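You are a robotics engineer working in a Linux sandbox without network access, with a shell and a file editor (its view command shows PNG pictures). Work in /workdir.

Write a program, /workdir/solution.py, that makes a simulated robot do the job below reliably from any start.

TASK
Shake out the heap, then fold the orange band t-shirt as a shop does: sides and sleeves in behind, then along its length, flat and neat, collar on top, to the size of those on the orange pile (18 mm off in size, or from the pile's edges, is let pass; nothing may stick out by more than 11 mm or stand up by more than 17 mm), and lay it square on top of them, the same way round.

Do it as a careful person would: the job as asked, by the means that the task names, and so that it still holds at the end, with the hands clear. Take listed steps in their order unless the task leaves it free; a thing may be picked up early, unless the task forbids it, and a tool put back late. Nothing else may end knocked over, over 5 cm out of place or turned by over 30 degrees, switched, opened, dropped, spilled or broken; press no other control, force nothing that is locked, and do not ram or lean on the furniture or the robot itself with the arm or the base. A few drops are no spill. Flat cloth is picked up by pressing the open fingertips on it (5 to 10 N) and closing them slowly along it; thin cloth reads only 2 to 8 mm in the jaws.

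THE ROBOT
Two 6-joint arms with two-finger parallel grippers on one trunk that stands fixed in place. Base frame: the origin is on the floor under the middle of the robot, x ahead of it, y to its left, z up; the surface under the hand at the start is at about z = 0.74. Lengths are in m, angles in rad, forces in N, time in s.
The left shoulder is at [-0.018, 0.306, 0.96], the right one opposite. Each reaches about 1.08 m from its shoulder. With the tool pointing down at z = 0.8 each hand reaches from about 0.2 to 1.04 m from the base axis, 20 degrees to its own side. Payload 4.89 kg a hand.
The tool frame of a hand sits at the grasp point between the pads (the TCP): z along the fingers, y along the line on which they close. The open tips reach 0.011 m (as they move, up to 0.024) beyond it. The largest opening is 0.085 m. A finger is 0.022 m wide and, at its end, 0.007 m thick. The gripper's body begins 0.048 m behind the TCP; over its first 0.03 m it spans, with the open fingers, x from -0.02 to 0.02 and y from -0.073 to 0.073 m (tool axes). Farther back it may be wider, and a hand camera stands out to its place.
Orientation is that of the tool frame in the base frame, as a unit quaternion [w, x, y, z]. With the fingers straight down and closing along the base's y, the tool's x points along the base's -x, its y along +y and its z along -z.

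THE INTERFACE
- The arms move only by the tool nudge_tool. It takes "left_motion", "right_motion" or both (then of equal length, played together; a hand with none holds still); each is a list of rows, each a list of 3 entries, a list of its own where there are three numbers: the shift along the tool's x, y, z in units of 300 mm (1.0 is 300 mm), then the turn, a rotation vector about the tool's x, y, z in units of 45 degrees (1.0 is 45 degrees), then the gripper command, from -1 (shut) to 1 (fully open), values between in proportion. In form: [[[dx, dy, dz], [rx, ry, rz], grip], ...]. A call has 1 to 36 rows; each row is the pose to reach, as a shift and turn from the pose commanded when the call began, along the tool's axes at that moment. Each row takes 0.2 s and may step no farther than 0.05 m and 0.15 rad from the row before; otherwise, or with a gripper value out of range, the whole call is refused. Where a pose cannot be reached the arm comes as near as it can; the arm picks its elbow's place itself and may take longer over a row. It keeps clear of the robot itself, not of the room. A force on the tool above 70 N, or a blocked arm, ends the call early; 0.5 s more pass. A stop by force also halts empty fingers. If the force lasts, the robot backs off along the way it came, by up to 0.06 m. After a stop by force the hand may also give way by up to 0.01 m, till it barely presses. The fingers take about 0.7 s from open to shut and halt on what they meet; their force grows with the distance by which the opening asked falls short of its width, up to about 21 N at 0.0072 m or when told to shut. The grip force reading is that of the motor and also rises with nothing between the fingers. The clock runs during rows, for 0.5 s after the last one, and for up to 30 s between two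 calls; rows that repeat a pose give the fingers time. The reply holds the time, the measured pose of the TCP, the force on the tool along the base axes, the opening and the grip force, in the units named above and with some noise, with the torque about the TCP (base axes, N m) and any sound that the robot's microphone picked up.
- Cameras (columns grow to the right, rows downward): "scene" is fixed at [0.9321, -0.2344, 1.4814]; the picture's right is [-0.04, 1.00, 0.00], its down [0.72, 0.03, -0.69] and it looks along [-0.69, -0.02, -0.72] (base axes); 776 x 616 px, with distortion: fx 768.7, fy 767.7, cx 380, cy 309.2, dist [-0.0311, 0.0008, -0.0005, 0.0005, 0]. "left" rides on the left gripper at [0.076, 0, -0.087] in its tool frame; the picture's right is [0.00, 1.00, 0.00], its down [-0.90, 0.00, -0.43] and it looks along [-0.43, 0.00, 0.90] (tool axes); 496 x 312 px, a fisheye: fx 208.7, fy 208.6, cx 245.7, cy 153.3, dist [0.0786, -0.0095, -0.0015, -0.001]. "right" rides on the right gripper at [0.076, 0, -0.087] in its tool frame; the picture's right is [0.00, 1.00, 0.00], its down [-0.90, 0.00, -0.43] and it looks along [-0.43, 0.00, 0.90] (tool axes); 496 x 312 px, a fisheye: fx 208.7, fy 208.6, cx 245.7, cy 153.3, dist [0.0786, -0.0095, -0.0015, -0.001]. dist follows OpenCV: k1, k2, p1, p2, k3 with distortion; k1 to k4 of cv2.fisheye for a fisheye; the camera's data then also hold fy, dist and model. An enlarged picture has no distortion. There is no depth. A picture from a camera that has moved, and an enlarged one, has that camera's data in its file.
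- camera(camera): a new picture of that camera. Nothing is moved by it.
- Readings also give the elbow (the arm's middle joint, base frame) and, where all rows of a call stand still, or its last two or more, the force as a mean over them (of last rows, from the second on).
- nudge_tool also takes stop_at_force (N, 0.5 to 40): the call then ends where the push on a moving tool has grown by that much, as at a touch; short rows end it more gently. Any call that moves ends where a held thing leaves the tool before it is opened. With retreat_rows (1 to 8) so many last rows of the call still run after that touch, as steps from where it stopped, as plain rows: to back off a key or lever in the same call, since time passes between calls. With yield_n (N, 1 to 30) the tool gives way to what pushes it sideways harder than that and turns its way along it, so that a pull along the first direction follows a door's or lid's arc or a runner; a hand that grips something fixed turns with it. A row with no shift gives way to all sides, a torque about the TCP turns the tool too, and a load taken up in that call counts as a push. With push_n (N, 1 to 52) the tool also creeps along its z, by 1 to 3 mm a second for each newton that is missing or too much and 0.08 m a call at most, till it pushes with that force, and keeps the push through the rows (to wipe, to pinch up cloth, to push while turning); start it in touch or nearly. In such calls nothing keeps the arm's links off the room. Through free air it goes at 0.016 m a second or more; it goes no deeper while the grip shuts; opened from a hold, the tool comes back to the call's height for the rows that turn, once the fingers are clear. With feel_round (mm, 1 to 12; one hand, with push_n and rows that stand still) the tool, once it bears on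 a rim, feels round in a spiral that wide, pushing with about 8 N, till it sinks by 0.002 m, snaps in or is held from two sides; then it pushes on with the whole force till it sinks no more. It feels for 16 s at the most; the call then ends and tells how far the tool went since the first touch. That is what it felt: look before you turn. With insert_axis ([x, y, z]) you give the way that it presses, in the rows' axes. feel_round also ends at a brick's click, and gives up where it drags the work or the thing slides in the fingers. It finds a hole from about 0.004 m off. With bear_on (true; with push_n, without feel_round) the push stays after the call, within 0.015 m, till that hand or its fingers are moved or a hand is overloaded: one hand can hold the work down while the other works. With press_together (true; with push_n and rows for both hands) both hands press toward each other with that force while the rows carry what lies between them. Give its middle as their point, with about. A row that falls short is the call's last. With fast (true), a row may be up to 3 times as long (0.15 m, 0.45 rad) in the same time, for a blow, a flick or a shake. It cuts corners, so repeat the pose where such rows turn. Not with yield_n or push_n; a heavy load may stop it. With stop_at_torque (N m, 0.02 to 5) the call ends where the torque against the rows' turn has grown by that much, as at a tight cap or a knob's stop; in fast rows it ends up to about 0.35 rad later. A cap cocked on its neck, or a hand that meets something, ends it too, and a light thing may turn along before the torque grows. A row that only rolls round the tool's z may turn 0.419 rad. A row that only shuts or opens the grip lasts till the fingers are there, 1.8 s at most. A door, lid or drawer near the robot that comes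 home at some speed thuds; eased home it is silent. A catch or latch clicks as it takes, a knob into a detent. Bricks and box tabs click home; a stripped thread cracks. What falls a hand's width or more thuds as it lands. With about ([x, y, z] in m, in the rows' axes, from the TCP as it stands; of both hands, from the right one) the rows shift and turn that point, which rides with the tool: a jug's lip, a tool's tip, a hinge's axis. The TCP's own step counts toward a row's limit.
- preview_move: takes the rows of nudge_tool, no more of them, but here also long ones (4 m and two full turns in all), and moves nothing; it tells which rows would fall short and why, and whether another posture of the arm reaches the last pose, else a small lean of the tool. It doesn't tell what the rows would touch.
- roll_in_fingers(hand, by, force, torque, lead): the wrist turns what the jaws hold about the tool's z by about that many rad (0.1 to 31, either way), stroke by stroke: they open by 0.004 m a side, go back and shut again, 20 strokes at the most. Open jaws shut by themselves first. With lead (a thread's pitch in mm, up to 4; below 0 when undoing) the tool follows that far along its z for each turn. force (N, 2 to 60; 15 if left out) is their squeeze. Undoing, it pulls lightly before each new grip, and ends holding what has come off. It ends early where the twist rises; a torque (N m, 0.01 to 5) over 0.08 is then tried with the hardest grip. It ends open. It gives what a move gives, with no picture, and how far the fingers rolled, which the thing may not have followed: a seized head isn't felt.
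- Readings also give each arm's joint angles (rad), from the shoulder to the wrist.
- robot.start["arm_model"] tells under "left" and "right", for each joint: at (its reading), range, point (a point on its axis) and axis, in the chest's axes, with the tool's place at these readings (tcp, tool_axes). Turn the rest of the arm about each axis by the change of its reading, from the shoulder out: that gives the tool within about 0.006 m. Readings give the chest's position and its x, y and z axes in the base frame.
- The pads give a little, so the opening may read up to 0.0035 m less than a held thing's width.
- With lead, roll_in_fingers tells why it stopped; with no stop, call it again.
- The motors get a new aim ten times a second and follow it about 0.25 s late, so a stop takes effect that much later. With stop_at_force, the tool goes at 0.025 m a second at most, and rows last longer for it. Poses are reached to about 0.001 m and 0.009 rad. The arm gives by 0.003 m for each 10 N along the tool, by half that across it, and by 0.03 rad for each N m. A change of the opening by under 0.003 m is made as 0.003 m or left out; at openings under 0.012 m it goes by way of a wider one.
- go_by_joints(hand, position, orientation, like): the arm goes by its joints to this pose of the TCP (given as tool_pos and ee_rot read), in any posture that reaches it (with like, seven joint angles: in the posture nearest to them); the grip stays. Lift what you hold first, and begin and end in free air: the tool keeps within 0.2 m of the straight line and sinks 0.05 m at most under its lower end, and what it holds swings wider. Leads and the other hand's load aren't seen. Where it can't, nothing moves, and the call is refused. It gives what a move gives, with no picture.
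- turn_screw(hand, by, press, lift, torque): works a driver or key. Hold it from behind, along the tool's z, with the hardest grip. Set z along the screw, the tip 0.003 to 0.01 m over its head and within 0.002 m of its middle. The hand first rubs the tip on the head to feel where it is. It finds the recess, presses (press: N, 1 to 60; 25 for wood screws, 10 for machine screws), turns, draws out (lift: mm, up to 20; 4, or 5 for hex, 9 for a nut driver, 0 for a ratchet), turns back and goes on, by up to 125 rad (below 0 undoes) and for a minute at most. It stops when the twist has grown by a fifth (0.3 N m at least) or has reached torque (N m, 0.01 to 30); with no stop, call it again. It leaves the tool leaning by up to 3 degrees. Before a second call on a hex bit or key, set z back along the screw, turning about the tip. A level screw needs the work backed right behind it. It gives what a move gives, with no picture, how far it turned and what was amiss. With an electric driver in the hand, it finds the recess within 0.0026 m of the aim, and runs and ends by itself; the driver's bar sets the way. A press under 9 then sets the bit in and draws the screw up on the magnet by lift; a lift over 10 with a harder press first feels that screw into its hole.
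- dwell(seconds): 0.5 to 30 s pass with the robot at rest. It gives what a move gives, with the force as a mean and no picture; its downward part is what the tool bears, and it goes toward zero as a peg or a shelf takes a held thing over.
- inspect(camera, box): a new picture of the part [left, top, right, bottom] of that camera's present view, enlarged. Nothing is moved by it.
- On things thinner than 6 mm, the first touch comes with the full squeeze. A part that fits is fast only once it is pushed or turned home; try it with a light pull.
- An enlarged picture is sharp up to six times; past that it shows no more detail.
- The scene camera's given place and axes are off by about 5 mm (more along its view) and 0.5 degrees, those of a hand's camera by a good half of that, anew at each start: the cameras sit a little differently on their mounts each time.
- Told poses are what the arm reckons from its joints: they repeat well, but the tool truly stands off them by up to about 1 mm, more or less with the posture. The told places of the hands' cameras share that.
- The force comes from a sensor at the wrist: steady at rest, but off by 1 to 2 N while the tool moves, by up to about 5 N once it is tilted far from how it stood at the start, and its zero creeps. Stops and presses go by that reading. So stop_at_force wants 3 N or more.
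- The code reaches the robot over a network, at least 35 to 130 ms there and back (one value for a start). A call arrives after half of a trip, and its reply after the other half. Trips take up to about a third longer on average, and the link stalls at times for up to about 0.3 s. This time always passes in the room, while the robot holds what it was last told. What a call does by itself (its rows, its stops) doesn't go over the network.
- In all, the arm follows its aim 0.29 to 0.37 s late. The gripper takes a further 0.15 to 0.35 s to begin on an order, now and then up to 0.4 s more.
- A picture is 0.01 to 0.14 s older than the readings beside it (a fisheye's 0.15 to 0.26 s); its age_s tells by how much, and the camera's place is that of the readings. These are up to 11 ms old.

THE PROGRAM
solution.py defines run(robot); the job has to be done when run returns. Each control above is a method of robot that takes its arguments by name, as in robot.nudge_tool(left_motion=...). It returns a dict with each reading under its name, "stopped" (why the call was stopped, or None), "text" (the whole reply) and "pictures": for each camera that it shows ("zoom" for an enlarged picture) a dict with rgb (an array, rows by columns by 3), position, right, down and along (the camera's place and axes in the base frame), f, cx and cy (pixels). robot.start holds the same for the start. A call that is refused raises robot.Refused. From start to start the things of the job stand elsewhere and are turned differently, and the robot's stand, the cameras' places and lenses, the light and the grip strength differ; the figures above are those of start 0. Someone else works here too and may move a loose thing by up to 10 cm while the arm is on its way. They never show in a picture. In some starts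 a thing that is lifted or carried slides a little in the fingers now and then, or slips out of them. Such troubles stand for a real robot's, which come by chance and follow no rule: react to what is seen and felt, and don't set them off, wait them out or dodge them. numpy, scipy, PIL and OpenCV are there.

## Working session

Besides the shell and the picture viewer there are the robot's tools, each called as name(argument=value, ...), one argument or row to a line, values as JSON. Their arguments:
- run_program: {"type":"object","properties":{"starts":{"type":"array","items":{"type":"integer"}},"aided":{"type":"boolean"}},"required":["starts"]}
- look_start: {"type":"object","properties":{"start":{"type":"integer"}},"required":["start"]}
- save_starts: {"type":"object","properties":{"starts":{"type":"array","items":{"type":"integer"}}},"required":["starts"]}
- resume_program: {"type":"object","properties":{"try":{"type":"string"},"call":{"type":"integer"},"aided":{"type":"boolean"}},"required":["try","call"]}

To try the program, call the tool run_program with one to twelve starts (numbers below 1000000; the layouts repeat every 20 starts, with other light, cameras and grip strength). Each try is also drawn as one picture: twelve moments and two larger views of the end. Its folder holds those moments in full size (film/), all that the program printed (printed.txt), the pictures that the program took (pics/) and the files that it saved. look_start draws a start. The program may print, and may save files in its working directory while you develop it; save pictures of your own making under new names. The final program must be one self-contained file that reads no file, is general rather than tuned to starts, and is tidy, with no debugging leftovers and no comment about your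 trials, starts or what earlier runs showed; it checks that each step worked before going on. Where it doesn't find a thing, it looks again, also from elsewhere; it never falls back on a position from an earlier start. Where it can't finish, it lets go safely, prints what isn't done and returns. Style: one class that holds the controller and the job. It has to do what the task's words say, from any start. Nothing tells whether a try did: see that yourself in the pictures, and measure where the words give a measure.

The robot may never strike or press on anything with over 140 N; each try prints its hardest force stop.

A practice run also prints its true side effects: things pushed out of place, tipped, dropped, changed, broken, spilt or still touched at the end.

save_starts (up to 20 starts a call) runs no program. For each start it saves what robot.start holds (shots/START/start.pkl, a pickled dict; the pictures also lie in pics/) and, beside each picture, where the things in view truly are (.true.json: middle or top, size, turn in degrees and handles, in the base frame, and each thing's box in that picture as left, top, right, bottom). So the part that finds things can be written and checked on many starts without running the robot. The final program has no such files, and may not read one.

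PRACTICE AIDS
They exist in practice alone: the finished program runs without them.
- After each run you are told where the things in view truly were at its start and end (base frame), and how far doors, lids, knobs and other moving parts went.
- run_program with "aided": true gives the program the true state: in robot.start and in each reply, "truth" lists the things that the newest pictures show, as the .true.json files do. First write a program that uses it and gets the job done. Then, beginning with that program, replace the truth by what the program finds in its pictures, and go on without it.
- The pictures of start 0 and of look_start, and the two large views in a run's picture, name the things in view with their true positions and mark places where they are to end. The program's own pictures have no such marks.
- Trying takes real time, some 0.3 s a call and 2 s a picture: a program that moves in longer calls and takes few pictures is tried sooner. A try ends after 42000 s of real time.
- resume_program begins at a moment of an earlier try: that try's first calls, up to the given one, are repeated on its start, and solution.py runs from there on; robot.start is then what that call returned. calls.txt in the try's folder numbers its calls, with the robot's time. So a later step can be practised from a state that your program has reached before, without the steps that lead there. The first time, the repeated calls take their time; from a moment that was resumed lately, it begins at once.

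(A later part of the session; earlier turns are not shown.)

run_program(
  starts=[340,342,343,346,348,349,351,352,353,354,357,358],
  aided=true,
)

```text
start 340: the program ran to its end; ended at 209 s after 123 calls; force stops 0; side effects: none; picture: runs/014_start340/film.png
truly, at the start (base frame, m): orange band t-shirt middle [0.519, -0.33, 0.775], its own corners (two of the hem, then the upper outer ends) [[0.438, -0.325, 0.742], [0.514, -0.307, 0.741], [0.536, -0.428, 0.741], [0.458, -0.257, 0.743]], the middle of its top edge [0.61, -0.382, 0.741], 17% lying open; folded orange t-shirt middle [0.42, -0.708, 0.771], turned -90.0 degrees; folded orange t-shirt middle [0.429, -0.705, 0.75], turned -93.0 degrees; red patch lead middle [0.45, 0.046, 0.743]; red patch plug middle [0.317, 0.031, 0.747], turned -100.0 degrees; red patch plug middle [0.317, 0.059, 0.747], turned -134.0 degrees; blue patch plug middle [0.317, -0.851, 0.747], turned -116.0 degrees; blue patch lead middle [0.451, -0.865, 0.743]; blue patch plug middle [0.317, -0.879, 0.747], turned -100.0 degrees; yellow patch plug middle [0.657, -0.781, 0.747], turned -101.0 degrees; yellow patch plug middle [0.657, -0.809, 0.747], turned -167.0 degrees; green patch plug middle [0.657, -0.846, 0.747], turned -127.0 degrees
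truly, at the end (base frame, m): orange band t-shirt middle [0.408, -0.694, 0.792], its own corners (two of the hem, then the upper outer ends) [[0.484, -0.542, 0.742], [0.497, -0.82, 0.777], [0.477, -0.681, 0.789], [0.463, -0.686, 0.787]], the middle of its top edge [0.53, -0.678, 0.783], 32% lying open; folded orange t-shirt middle [0.42, -0.708, 0.771], turned -90.0 degrees; folded orange t-shirt middle [0.429, -0.705, 0.75], turned -93.0 degrees; red patch lead middle [0.45, 0.046, 0.743]; blue patch lead middle [0.451, -0.865, 0.743]; red patch plug middle [0.317, 0.059, 0.747], turned -134.0 degrees; blue patch plug middle [0.317, -0.851, 0.747], turned -116.0 degrees; red patch plug middle [0.317, 0.031, 0.747], turned -100.0 degrees; blue patch plug middle [0.317, -0.879, 0.747], turned -100.0 degrees; yellow patch plug middle [0.657, -0.781, 0.747], turned -101.0 degrees; yellow patch plug middle [0.657, -0.809, 0.747], turned -167.0 degrees; green patch plug middle [0.657, -0.846, 0.747], turned -127.0 degrees; green patch plug middle [0.657, -0.874, 0.747], turned -100.0 degrees

start 342: the program ran to its end; ended at 206 s after 123 calls; force stops 0; side effects: none; picture: runs/014_start342/film.png
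truly, at the start (base frame, m): orange band t-shirt middle [0.519, -0.33, 0.775], its own corners (two of the hem, then the upper outer ends) [[0.438, -0.325, 0.742], [0.514, -0.307, 0.741], [0.536, -0.428, 0.741], [0.458, -0.257, 0.743]], the middle of its top edge [0.61, -0.382, 0.741], 17% lying open; red patch lead middle [0.45, 0.046, 0.743]; folded orange t-shirt middle [0.438, -0.624, 0.771], turned -90.0 degrees; folded orange t-shirt middle [0.447, -0.621, 0.75], turned -93.0 degrees; red patch plug middle [0.317, 0.031, 0.747], turned -100.0 degrees; red patch plug middle [0.317, 0.059, 0.747], turned -134.0 degrees
truly, at the end (base frame, m): orange band t-shirt middle [0.437, -0.622, 0.789], its own corners (two of the hem, then the upper outer ends) [[0.538, -0.486, 0.75], [0.504, -0.737, 0.762], [0.484, -0.598, 0.8], [0.499, -0.616, 0.787]], the middle of its top edge [0.568, -0.626, 0.774], 33% lying open; folded orange t-shirt middle [0.437, -0.625, 0.771], turned -90.0 degrees; folded orange t-shirt middle [0.446, -0.622, 0.75], turned -93.0 degrees; red patch lead middle [0.45, 0.046, 0.743]; red patch plug middle [0.317, 0.059, 0.747], turned -134.0 degrees; red patch plug middle [0.317, 0.031, 0.747], turned -100.0 degrees; blue patch lead middle [0.451, -0.865, 0.743]; blue patch plug middle [0.317, -0.851, 0.747], turned -116.0 degrees; yellow patch plug middle [0.657, -0.781, 0.747], turned -101.0 degrees; blue patch plug middle [0.317, -0.879, 0.747], turned -100.0 degrees; yellow patch plug middle [0.657, -0.809, 0.747], turned -167.0 degrees; green patch plug middle [0.657, -0.846, 0.747], turned -127.0 degrees

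start 343: the program ran to its end; ended at 208 s after 123 calls; force stops 0; side effects: none; picture: runs/014_start343/film.png
truly, at the start (base frame, m): orange band t-shirt middle [0.519, -0.33, 0.775], its own corners (two of the hem, then the upper outer ends) [[0.438, -0.325, 0.742], [0.514, -0.307, 0.741], [0.536, -0.428, 0.741], [0.458, -0.257, 0.743]], the middle of its top edge [0.61, -0.382, 0.741], 17% lying open; red patch lead middle [0.45, 0.046, 0.743]; folded orange t-shirt middle [0.45, -0.651, 0.771], turned -73.0 degrees; red patch plug middle [0.317, 0.031, 0.747], turned -100.0 degrees; folded orange t-shirt middle [0.46, -0.638, 0.75], turned -75.0 degrees; red patch plug middle [0.317, 0.059, 0.747], turned -134.0 degrees
truly, at the end (base frame, m): orange band t-shirt middle [0.436, -0.648, 0.79], its own corners (two of the hem, then the upper outer ends) [[0.507, -0.522, 0.776], [0.522, -0.785, 0.75], [0.485, -0.665, 0.786], [0.467, -0.609, 0.793]], the middle of its top edge [0.562, -0.593, 0.782], 35% lying open; folded orange t-shirt middle [0.45, -0.651, 0.771], turned -73.0 degrees; folded orange t-shirt middle [0.46, -0.638, 0.75], turned -75.0 degrees; red patch lead middle [0.45, 0.046, 0.743]; red patch plug middle [0.317, 0.059, 0.747], turned -134.0 degrees; red patch plug middle [0.317, 0.031, 0.747], turned -100.0 degrees; blue patch lead middle [0.451, -0.865, 0.743]; blue patch plug middle [0.317, -0.851, 0.747], turned -116.0 degrees; yellow patch plug middle [0.657, -0.781, 0.747], turned -101.0 degrees; blue patch plug middle [0.317, -0.879, 0.747], turned -100.0 degrees; yellow patch plug middle [0.657, -0.809, 0.747], turned -167.0 degrees; green patch plug middle [0.657, -0.846, 0.747], turned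 -127.0 degrees; green patch plug middle [0.657, -0.874, 0.747], turned -100.0 degrees

start 346: the program ran to its end; ended at 206 s after 123 calls; force stops 0; side effects: none; picture: runs/014_start346/film.png
truly, at the start (base frame, m): orange band t-shirt middle [0.502, -0.35, 0.775], its own corners (two of the hem, then the upper outer ends) [[0.582, -0.354, 0.742], [0.506, -0.373, 0.741], [0.485, -0.252, 0.741], [0.562, -0.423, 0.743]], the middle of its top edge [0.41, -0.297, 0.741], 17% lying open; folded orange t-shirt middle [0.476, -0.624, 0.771], turned -110.0 degrees; folded orange t-shirt middle [0.486, -0.622, 0.75], turned -112.0 degrees; red patch lead middle [0.45, 0.046, 0.743]; red patch plug middle [0.317, 0.031, 0.747], turned -100.0 degrees; red patch plug middle [0.317, 0.059, 0.747], turned -134.0 degrees
truly, at the end (base frame, m): orange band t-shirt middle [0.463, -0.605, 0.794], its own corners (two of the hem, then the upper outer ends) [[0.577, -0.513, 0.742], [0.524, -0.74, 0.786], [0.484, -0.623, 0.792], [0.525, -0.59, 0.787]], the middle of its top edge [0.58, -0.643, 0.806], 29% lying open; folded orange t-shirt middle [0.476, -0.624, 0.771], turned -110.0 degrees; folded orange t-shirt middle [0.486, -0.622, 0.75], turned -112.0 degrees; red patch lead middle [0.45, 0.046, 0.743]; red patch plug middle [0.317, 0.059, 0.747], turned -134.0 degrees; red patch plug middle [0.317, 0.031, 0.747], turned -100.0 degrees; blue patch lead middle [0.451, -0.865, 0.743]; yellow patch plug middle [0.657, -0.781, 0.747], turned -101.0 degrees; yellow patch plug middle [0.657, -0.809, 0.747], turned -167.0 degrees; blue patch plug middle [0.317, -0.851, 0.747], turned -116.0 degrees; green patch plug middle [0.657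, -0.846, 0.747], turned -127.0 degrees; blue patch plug middle [0.317, -0.879, 0.747], turned -100.0 degrees; green patch plug middle [0.657, -0.874, 0.747], turned -100.0 degrees

start 348: the program ran to its end; ended at 210 s after 123 calls; force stops 0; side effects: none; picture: runs/014_start348/film.png
truly, at the start (base frame, m): orange band t-shirt middle [0.502, -0.35, 0.775], its own corners (two of the hem, then the upper outer ends) [[0.582, -0.354, 0.742], [0.506, -0.373, 0.741], [0.485, -0.252, 0.741], [0.562, -0.423, 0.743]], the middle of its top edge [0.41, -0.297, 0.741], 17% lying open; red patch lead middle [0.45, 0.046, 0.743]; folded orange t-shirt middle [0.446, -0.633, 0.771], turned -106.0 degrees; folded orange t-shirt middle [0.456, -0.634, 0.75], turned -108.0 degrees; red patch plug middle [0.317, 0.031, 0.747], turned -100.0 degrees; red patch plug middle [0.317, 0.059, 0.747], turned -134.0 degrees
truly, at the end (base frame, m): orange band t-shirt middle [0.439, -0.621, 0.789], its own corners (two of the hem, then the upper outer ends) [[0.562, -0.51, 0.751], [0.492, -0.761, 0.775], [0.479, -0.612, 0.794], [0.499, -0.602, 0.798]], the middle of its top edge [0.569, -0.658, 0.781], 32% lying open; folded orange t-shirt middle [0.446, -0.633, 0.771], turned -106.0 degrees; folded orange t-shirt middle [0.456, -0.634, 0.75], turned -108.0 degrees; red patch lead middle [0.45, 0.046, 0.743]; red patch plug middle [0.317, 0.059, 0.747], turned -134.0 degrees; red patch plug middle [0.317, 0.031, 0.747], turned -100.0 degrees; blue patch lead middle [0.451, -0.865, 0.743]; blue patch plug middle [0.317, -0.851, 0.747], turned -116.0 degrees; yellow patch plug middle [0.657, -0.781, 0.747], turned -101.0 degrees; blue patch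 plug middle [0.317, -0.879, 0.747], turned -100.0 degrees; yellow patch plug middle [0.657, -0.809, 0.747], turned -167.0 degrees; green patch plug middle [0.657, -0.846, 0.747], turned -127.0 degrees; green patch plug middle [0.657, -0.874, 0.747], turned -100.0 degrees

start 349: the program ran to its end; ended at 208 s after 123 calls; force stops 0; side effects: none; picture: runs/014_start349/film.png
truly, at the start (base frame, m): orange band t-shirt middle [0.502, -0.35, 0.775], its own corners (two of the hem, then the upper outer ends) [[0.582, -0.354, 0.742], [0.506, -0.373, 0.741], [0.485, -0.252, 0.741], [0.562, -0.423, 0.743]], the middle of its top edge [0.41, -0.297, 0.741], 17% lying open; red patch lead middle [0.45, 0.046, 0.743]; folded orange t-shirt middle [0.429, -0.683, 0.771], turned -96.0 degrees; folded orange t-shirt middle [0.438, -0.685, 0.75], turned -98.0 degrees; red patch plug middle [0.317, 0.031, 0.747], turned -100.0 degrees; red patch plug middle [0.317, 0.059, 0.747], turned -134.0 degrees
truly, at the end (base frame, m): orange band t-shirt middle [0.419, -0.669, 0.789], its own corners (two of the hem, then the upper outer ends) [[0.521, -0.576, 0.773], [0.48, -0.819, 0.742], [0.476, -0.681, 0.79], [0.465, -0.628, 0.786]], the middle of its top edge [0.555, -0.664, 0.782], 34% lying open; folded orange t-shirt middle [0.429, -0.683, 0.771], turned -96.0 degrees; folded orange t-shirt middle [0.438, -0.685, 0.75], turned -98.0 degrees; red patch lead middle [0.45, 0.046, 0.743]; red patch plug middle [0.317, 0.059, 0.747], turned -137.0 degrees; blue patch lead middle [0.451, -0.865, 0.743]; red patch plug middle [0.317, 0.031, 0.747], turned -102.0 degrees; blue patch plug middle [0.317, -0.851, 0.747], turned -116.0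 degrees; blue patch plug middle [0.317, -0.879, 0.747], turned -100.0 degrees; yellow patch plug middle [0.657, -0.781, 0.747], turned -101.0 degrees; yellow patch plug middle [0.657, -0.809, 0.747], turned -167.0 degrees; green patch plug middle [0.657, -0.846, 0.747], turned -127.0 degrees; green patch plug middle [0.657, -0.874, 0.747], turned -100.0 degrees

start 351: the program ran to its end; ended at 211 s after 123 calls; force stops 0; side effects: none; picture: runs/014_start351/film.png
truly, at the start (base frame, m): orange band t-shirt middle [0.519, -0.33, 0.775], its own corners (two of the hem, then the upper outer ends) [[0.438, -0.325, 0.742], [0.514, -0.307, 0.741], [0.536, -0.428, 0.741], [0.458, -0.257, 0.743]], the middle of its top edge [0.61, -0.382, 0.741], 17% lying open; folded orange t-shirt middle [0.449, -0.678, 0.771], turned -90.0 degrees; folded orange t-shirt middle [0.458, -0.675, 0.75], turned -93.0 degrees; red patch lead middle [0.45, 0.046, 0.743]; red patch plug middle [0.317, 0.031, 0.747], turned -100.0 degrees; red patch plug middle [0.317, 0.059, 0.747], turned -134.0 degrees
truly, at the end (base frame, m): orange band t-shirt middle [0.447, -0.657, 0.79], its own corners (two of the hem, then the upper outer ends) [[0.548, -0.523, 0.752], [0.524, -0.784, 0.776], [0.51, -0.658, 0.788], [0.503, -0.641, 0.786]], the middle of its top edge [0.574, -0.632, 0.778], 33% lying open; folded orange t-shirt middle [0.449, -0.678, 0.771], turned -90.0 degrees; folded orange t-shirt middle [0.458, -0.675, 0.75], turned -93.0 degrees; red patch lead middle [0.45, 0.046, 0.743]; red patch plug middle [0.317, 0.059, 0.747], turned -134.0 degrees; red patch plug middle [0.317, 0.031, 0.747], turned -100.0 degrees; blue patch lead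 middle [0.451, -0.865, 0.743]; blue patch plug middle [0.317, -0.851, 0.747], turned -116.0 degrees; yellow patch plug middle [0.657, -0.781, 0.747], turned -101.0 degrees; blue patch plug middle [0.317, -0.879, 0.747], turned -100.0 degrees; yellow patch plug middle [0.657, -0.809, 0.747], turned -167.0 degrees; green patch plug middle [0.657, -0.846, 0.747], turned -127.0 degrees; green patch plug middle [0.657, -0.874, 0.747], turned -100.0 degrees

start 352: the program ran to its end; ended at 200 s after 123 calls; force stops 0; side effects: none; picture: runs/014_start352/film.png
truly, at the start (base frame, m): orange band t-shirt middle [0.519, -0.33, 0.775], its own corners (two of the hem, then the upper outer ends) [[0.438, -0.325, 0.742], [0.514, -0.307, 0.741], [0.536, -0.428, 0.741], [0.458, -0.257, 0.743]], the middle of its top edge [0.61, -0.382, 0.741], 17% lying open; folded orange t-shirt middle [0.434, -0.639, 0.771], turned -104.0 degrees; folded orange t-shirt middle [0.443, -0.641, 0.75], turned -107.0 degrees; red patch lead middle [0.45, 0.046, 0.743]; red patch plug middle [0.317, 0.031, 0.747], turned -100.0 degrees; red patch plug middle [0.317, 0.059, 0.747], turned -134.0 degrees
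truly, at the end (base frame, m): orange band t-shirt middle [0.427, -0.633, 0.788], its own corners (two of the hem, then the upper outer ends) [[0.54, -0.52, 0.742], [0.449, -0.75, 0.749], [0.466, -0.649, 0.788], [0.467, -0.623, 0.792]], the middle of its top edge [0.561, -0.663, 0.779], 35% lying open; folded orange t-shirt middle [0.433, -0.639, 0.771], turned -104.0 degrees; folded orange t-shirt middle [0.443, -0.641, 0.75], turned -107.0 degrees; red patch lead middle [0.45, 0.046, 0.743]; red patch plug middle [0.317, 0.059, 0.747], turned -134.0 degrees; red patch plug middle [0.317, 0.031, 0.747], turned -100.0 degrees; blue patch lead middle [0.451, -0.865, 0.743]; blue patch plug middle [0.317, -0.851, 0.747], turned -116.0 degrees; blue patch plug middle [0.317, -0.879, 0.747], turned -100.0 degrees; yellow patch plug middle [0.657, -0.781, 0.747], turned -101.0 degrees; yellow patch plug middle [0.657, -0.809, 0.747], turned -167.0 degrees; green patch plug middle [0.657, -0.846, 0.747], turned -127.0 degrees; green patch plug middle [0.657, -0.874, 0.747], turned -100.0 degrees

start 353: the program ran to its end; ended at 205 s after 123 calls; force stops 0; side effects: none; picture: runs/014_start353/film.png
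truly, at the start (base frame, m): orange band t-shirt middle [0.502, -0.35, 0.775], its own corners (two of the hem, then the upper outer ends) [[0.582, -0.354, 0.742], [0.506, -0.373, 0.741], [0.485, -0.252, 0.741], [0.562, -0.423, 0.743]], the middle of its top edge [0.41, -0.297, 0.741], 17% lying open; folded orange t-shirt middle [0.487, -0.629, 0.771], turned -68.0 degrees; folded orange t-shirt middle [0.495, -0.618, 0.75], turned -71.0 degrees; red patch lead middle [0.45, 0.046, 0.743]; yellow patch plug middle [0.657, -0.781, 0.747], turned -101.0 degrees; red patch plug middle [0.317, 0.031, 0.747], turned -100.0 degrees; yellow patch plug middle [0.657, -0.809, 0.747], turned -167.0 degrees; red patch plug middle [0.317, 0.059, 0.747], turned -134.0 degrees; blue patch lead middle [0.451, -0.865, 0.743]; green patch plug middle [0.657, -0.846, 0.747], turned -127.0 degrees; blue patch plug middle [0.317, -0.851, 0.747], turned -116.0 degrees
truly, at the end (base frame, m): orange band t-shirt middle [0.472, -0.629, 0.792], its own corners (two of the hem, then the upper outer ends) [[0.548, -0.491, 0.777], [0.581, -0.729, 0.742], [0.532, -0.636, 0.787], [0.536, -0.597, 0.794]], the middle of its top edge [0.584, -0.561, 0.783], 32% lying open; folded orange t-shirt middle [0.487, -0.629, 0.771], turned -68.0 degrees; folded orange t-shirt middle [0.495, -0.618, 0.75], turned -71.0 degrees; red patch lead middle [0.45, 0.046, 0.743]; red patch plug middle [0.317, 0.059, 0.747], turned -134.0 degrees; red patch plug middle [0.317, 0.031, 0.747], turned -100.0 degrees; yellow patch plug middle [0.657, -0.781, 0.747], turned -101.0 degrees; blue patch lead middle [0.451, -0.865, 0.743]; yellow patch plug middle [0.657, -0.809, 0.747], turned -167.0 degrees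; blue patch plug middle [0.317, -0.851, 0.747], turned -116.0 degrees; green patch plug middle [0.657, -0.846, 0.747], turned -127.0 degrees; blue patch plug middle [0.317, -0.879, 0.747], turned -100.0 degrees; green patch plug middle [0.657, -0.874, 0.747], turned -100.0 degrees

start 354: the program ran to its end; ended at 215 s after 123 calls; force stops 0; side effects: none; picture: runs/014_start354/film.png
truly, at the start (base frame, m): orange band t-shirt middle [0.519, -0.33, 0.775], its own corners (two of the hem, then the upper outer ends) [[0.438, -0.325, 0.742], [0.514, -0.307, 0.741], [0.536, -0.428, 0.741], [0.458, -0.257, 0.743]], the middle of its top edge [0.61, -0.382, 0.741], 17% lying open; red patch lead middle [0.45, 0.046, 0.743]; red patch plug middle [0.317, 0.031, 0.747], turned -100.0 degrees; red patch plug middle [0.317, 0.059, 0.747], turned -134.0 degrees; folded orange t-shirt middle [0.459, -0.664, 0.771], turned -97.0 degrees; folded orange t-shirt middle [0.469, -0.667, 0.75], turned -99.0 degrees
truly, at the end (base frame, m): orange band t-shirt middle [0.451, -0.647, 0.79], its own corners (two of the hem, then the upper outer ends) [[0.547, -0.516, 0.749], [0.493, -0.778, 0.764], [0.471, -0.634, 0.796], [0.495, -0.663, 0.786]], the middle of its top edge [0.591, -0.644, 0.777], 33% lying open; folded orange t-shirt middle [0.459, -0.664, 0.771], turned -97.0 degrees; folded orange t-shirt middle [0.469, -0.667, 0.75], turned -99.0 degrees; red patch lead middle [0.45, 0.046, 0.743]; red patch plug middle [0.317, 0.059, 0.747], turned -134.0 degrees; red patch plug middle [0.317, 0.031, 0.747], turned -100.0 degrees; blue patch lead middle [0.451, -0.865, 0.743]; blue patch plug middle [0.317, -0.851, 0.747], turned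 -116.0 degrees; yellow patch plug middle [0.657, -0.781, 0.747], turned -101.0 degrees; yellow patch plug middle [0.657, -0.809, 0.747], turned -167.0 degrees; blue patch plug middle [0.317, -0.879, 0.747], turned -100.0 degrees; green patch plug middle [0.657, -0.846, 0.747], turned -127.0 degrees; green patch plug middle [0.657, -0.874, 0.747], turned -100.0 degrees

start 357: the program ran to its end; ended at 183 s after 113 calls; force stops 0; side effects: none; picture: runs/014_start357/film.png
truly, at the start (base frame, m): orange band t-shirt middle [0.502, -0.35, 0.775], its own corners (two of the hem, then the upper outer ends) [[0.582, -0.354, 0.742], [0.506, -0.373, 0.741], [0.485, -0.252, 0.741], [0.562, -0.423, 0.743]], the middle of its top edge [0.41, -0.297, 0.741], 17% lying open; folded orange t-shirt middle [0.439, -0.64, 0.771], turned -106.0 degrees; folded orange t-shirt middle [0.449, -0.64, 0.75], turned -109.0 degrees; red patch lead middle [0.45, 0.046, 0.743]; red patch plug middle [0.317, 0.031, 0.747], turned -100.0 degrees; red patch plug middle [0.317, 0.059, 0.747], turned -134.0 degrees
truly, at the end (base frame, m): orange band t-shirt middle [0.427, -0.621, 0.792], its own corners (two of the hem, then the upper outer ends) [[0.549, -0.525, 0.742], [0.493, -0.784, 0.77], [0.48, -0.637, 0.787], [0.491, -0.589, 0.794]], the middle of its top edge [0.536, -0.662, 0.783], 30% lying open; folded orange t-shirt middle [0.438, -0.639, 0.771], turned -106.0 degrees; folded orange t-shirt middle [0.448, -0.64, 0.75], turned -109.0 degrees; red patch lead middle [0.45, 0.046, 0.743]; red patch plug middle [0.317, 0.059, 0.747], turned -134.0 degrees; red patch plug middle [0.317, 0.031, 0.747], turned -100.0 degrees; blue patch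 lead middle [0.451, -0.865, 0.743]; blue patch plug middle [0.317, -0.851, 0.747], turned -116.0 degrees; blue patch plug middle [0.317, -0.879, 0.747], turned -100.0 degrees; yellow patch plug middle [0.657, -0.781, 0.747], turned -101.0 degrees; yellow patch plug middle [0.657, -0.809, 0.747], turned -167.0 degrees; green patch plug middle [0.657, -0.846, 0.747], turned -127.0 degrees; green patch plug middle [0.657, -0.874, 0.747], turned -100.0 degrees

start 358: the program ran to its end; ended at 203 s after 123 calls; force stops 0; side effects: none; picture: runs/014_start358/film.png
truly, at the start (base frame, m): orange band t-shirt middle [0.502, -0.35, 0.775], its own corners (two of the hem, then the upper outer ends) [[0.582, -0.354, 0.742], [0.506, -0.373, 0.741], [0.485, -0.252, 0.741], [0.562, -0.423, 0.743]], the middle of its top edge [0.41, -0.297, 0.741], 17% lying open; folded orange t-shirt middle [0.498, -0.625, 0.771], turned -71.0 degrees; folded orange t-shirt middle [0.507, -0.612, 0.75], turned -74.0 degrees; red patch lead middle [0.45, 0.046, 0.743]; yellow patch plug middle [0.657, -0.781, 0.747], turned -101.0 degrees; red patch plug middle [0.317, 0.031, 0.747], turned -100.0 degrees; yellow patch plug middle [0.657, -0.809, 0.747], turned -167.0 degrees; red patch plug middle [0.317, 0.059, 0.747], turned -134.0 degrees; blue patch lead middle [0.451, -0.865, 0.743]; green patch plug middle [0.657, -0.846, 0.747], turned -127.0 degrees; green patch plug middle [0.657, -0.874, 0.747], turned -100.0 degrees; blue patch plug middle [0.317, -0.851, 0.747], turned -116.0 degrees
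truly, at the end (base frame, m): orange band t-shirt middle [0.487, -0.622, 0.787], its own corners (two of the hem, then the upper outer ends) [[0.553, -0.459, 0.75], [0.592, -0.712, 0.742], [0.554, -0.693, 0.787], [0.538, -0.606, 0.786]], the middle of its top edge [0.597, -0.548, 0.782], 35% lying open; folded orange t-shirt middle [0.498, -0.625, 0.771], turned -71.0 degrees; folded orange t-shirt middle [0.507, -0.612, 0.75], turned -74.0 degrees; red patch lead middle [0.45, 0.046, 0.743]; red patch plug middle [0.317, 0.059, 0.747], turned -134.0 degrees; red patch plug middle [0.317, 0.031, 0.747], turned -100.0 degrees; yellow patch plug middle [0.657, -0.781, 0.747], turned -101.0 degrees; blue patch lead middle [0.451, -0.865, 0.743]; yellow patch plug middle [0.657, -0.809, 0.747], turned -167.0 degrees; green patch plug middle [0.657, -0.846, 0.747], turned -127.0 degrees; blue patch plug middle [0.317, -0.851, 0.747], turned -116.0 degrees; green patch plug middle [0.657, -0.874, 0.747], turned -100.0 degrees; blue patch plug middle [0.317, -0.879, 0.747], turned -100.0 degrees
```

```bash
cd /workdir; python3 dev/crop.py 014 fold_length 4 0.17 0.17 0.012 0.00085; grep -h -E "size|CHECK|FAILED|SETBACK" runs/014_start*/log.txt | head -30 | tr '\n' ';' | cut -c1-1200
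```

```text
    CHECK FAILED the folded shirt is not the size of the pile;    size [0.259 0.246];    CHECK FAILED the folded shirt is not the size of the pile;    size [0.243 0.24 ];    CHECK FAILED the folded shirt is not the size of the pile;    size [0.242 0.246];    CHECK FAILED the folded shirt is not the size of the pile;    size [0.229 0.241];    CHECK FAILED the folded shirt is not the size of the pile;    size [0.24  0.239];    CHECK FAILED the folded shirt is not the size of the pile;    size [0.234 0.24 ];    CHECK FAILED the folded shirt is not the size of the pile;    size [0.237 0.242];    CHECK FAILED the folded shirt is not the size of the pile;    size [0.25  0.244];    CHECK FAILED a side fold is not straight;    CHECK FAILED the folded shirt is not the size of the pile;    size [0.23  0.246];    CHECK FAILED the folded shirt is not the size of the pile;    size [0.251 0.242];    CHECK FAILED the folded shirt is not the size of the pile;    size [0.226 0.235];    CHECK FAILED the folded shirt is not the size of the pile;    size [0.252 0.24 ];
```

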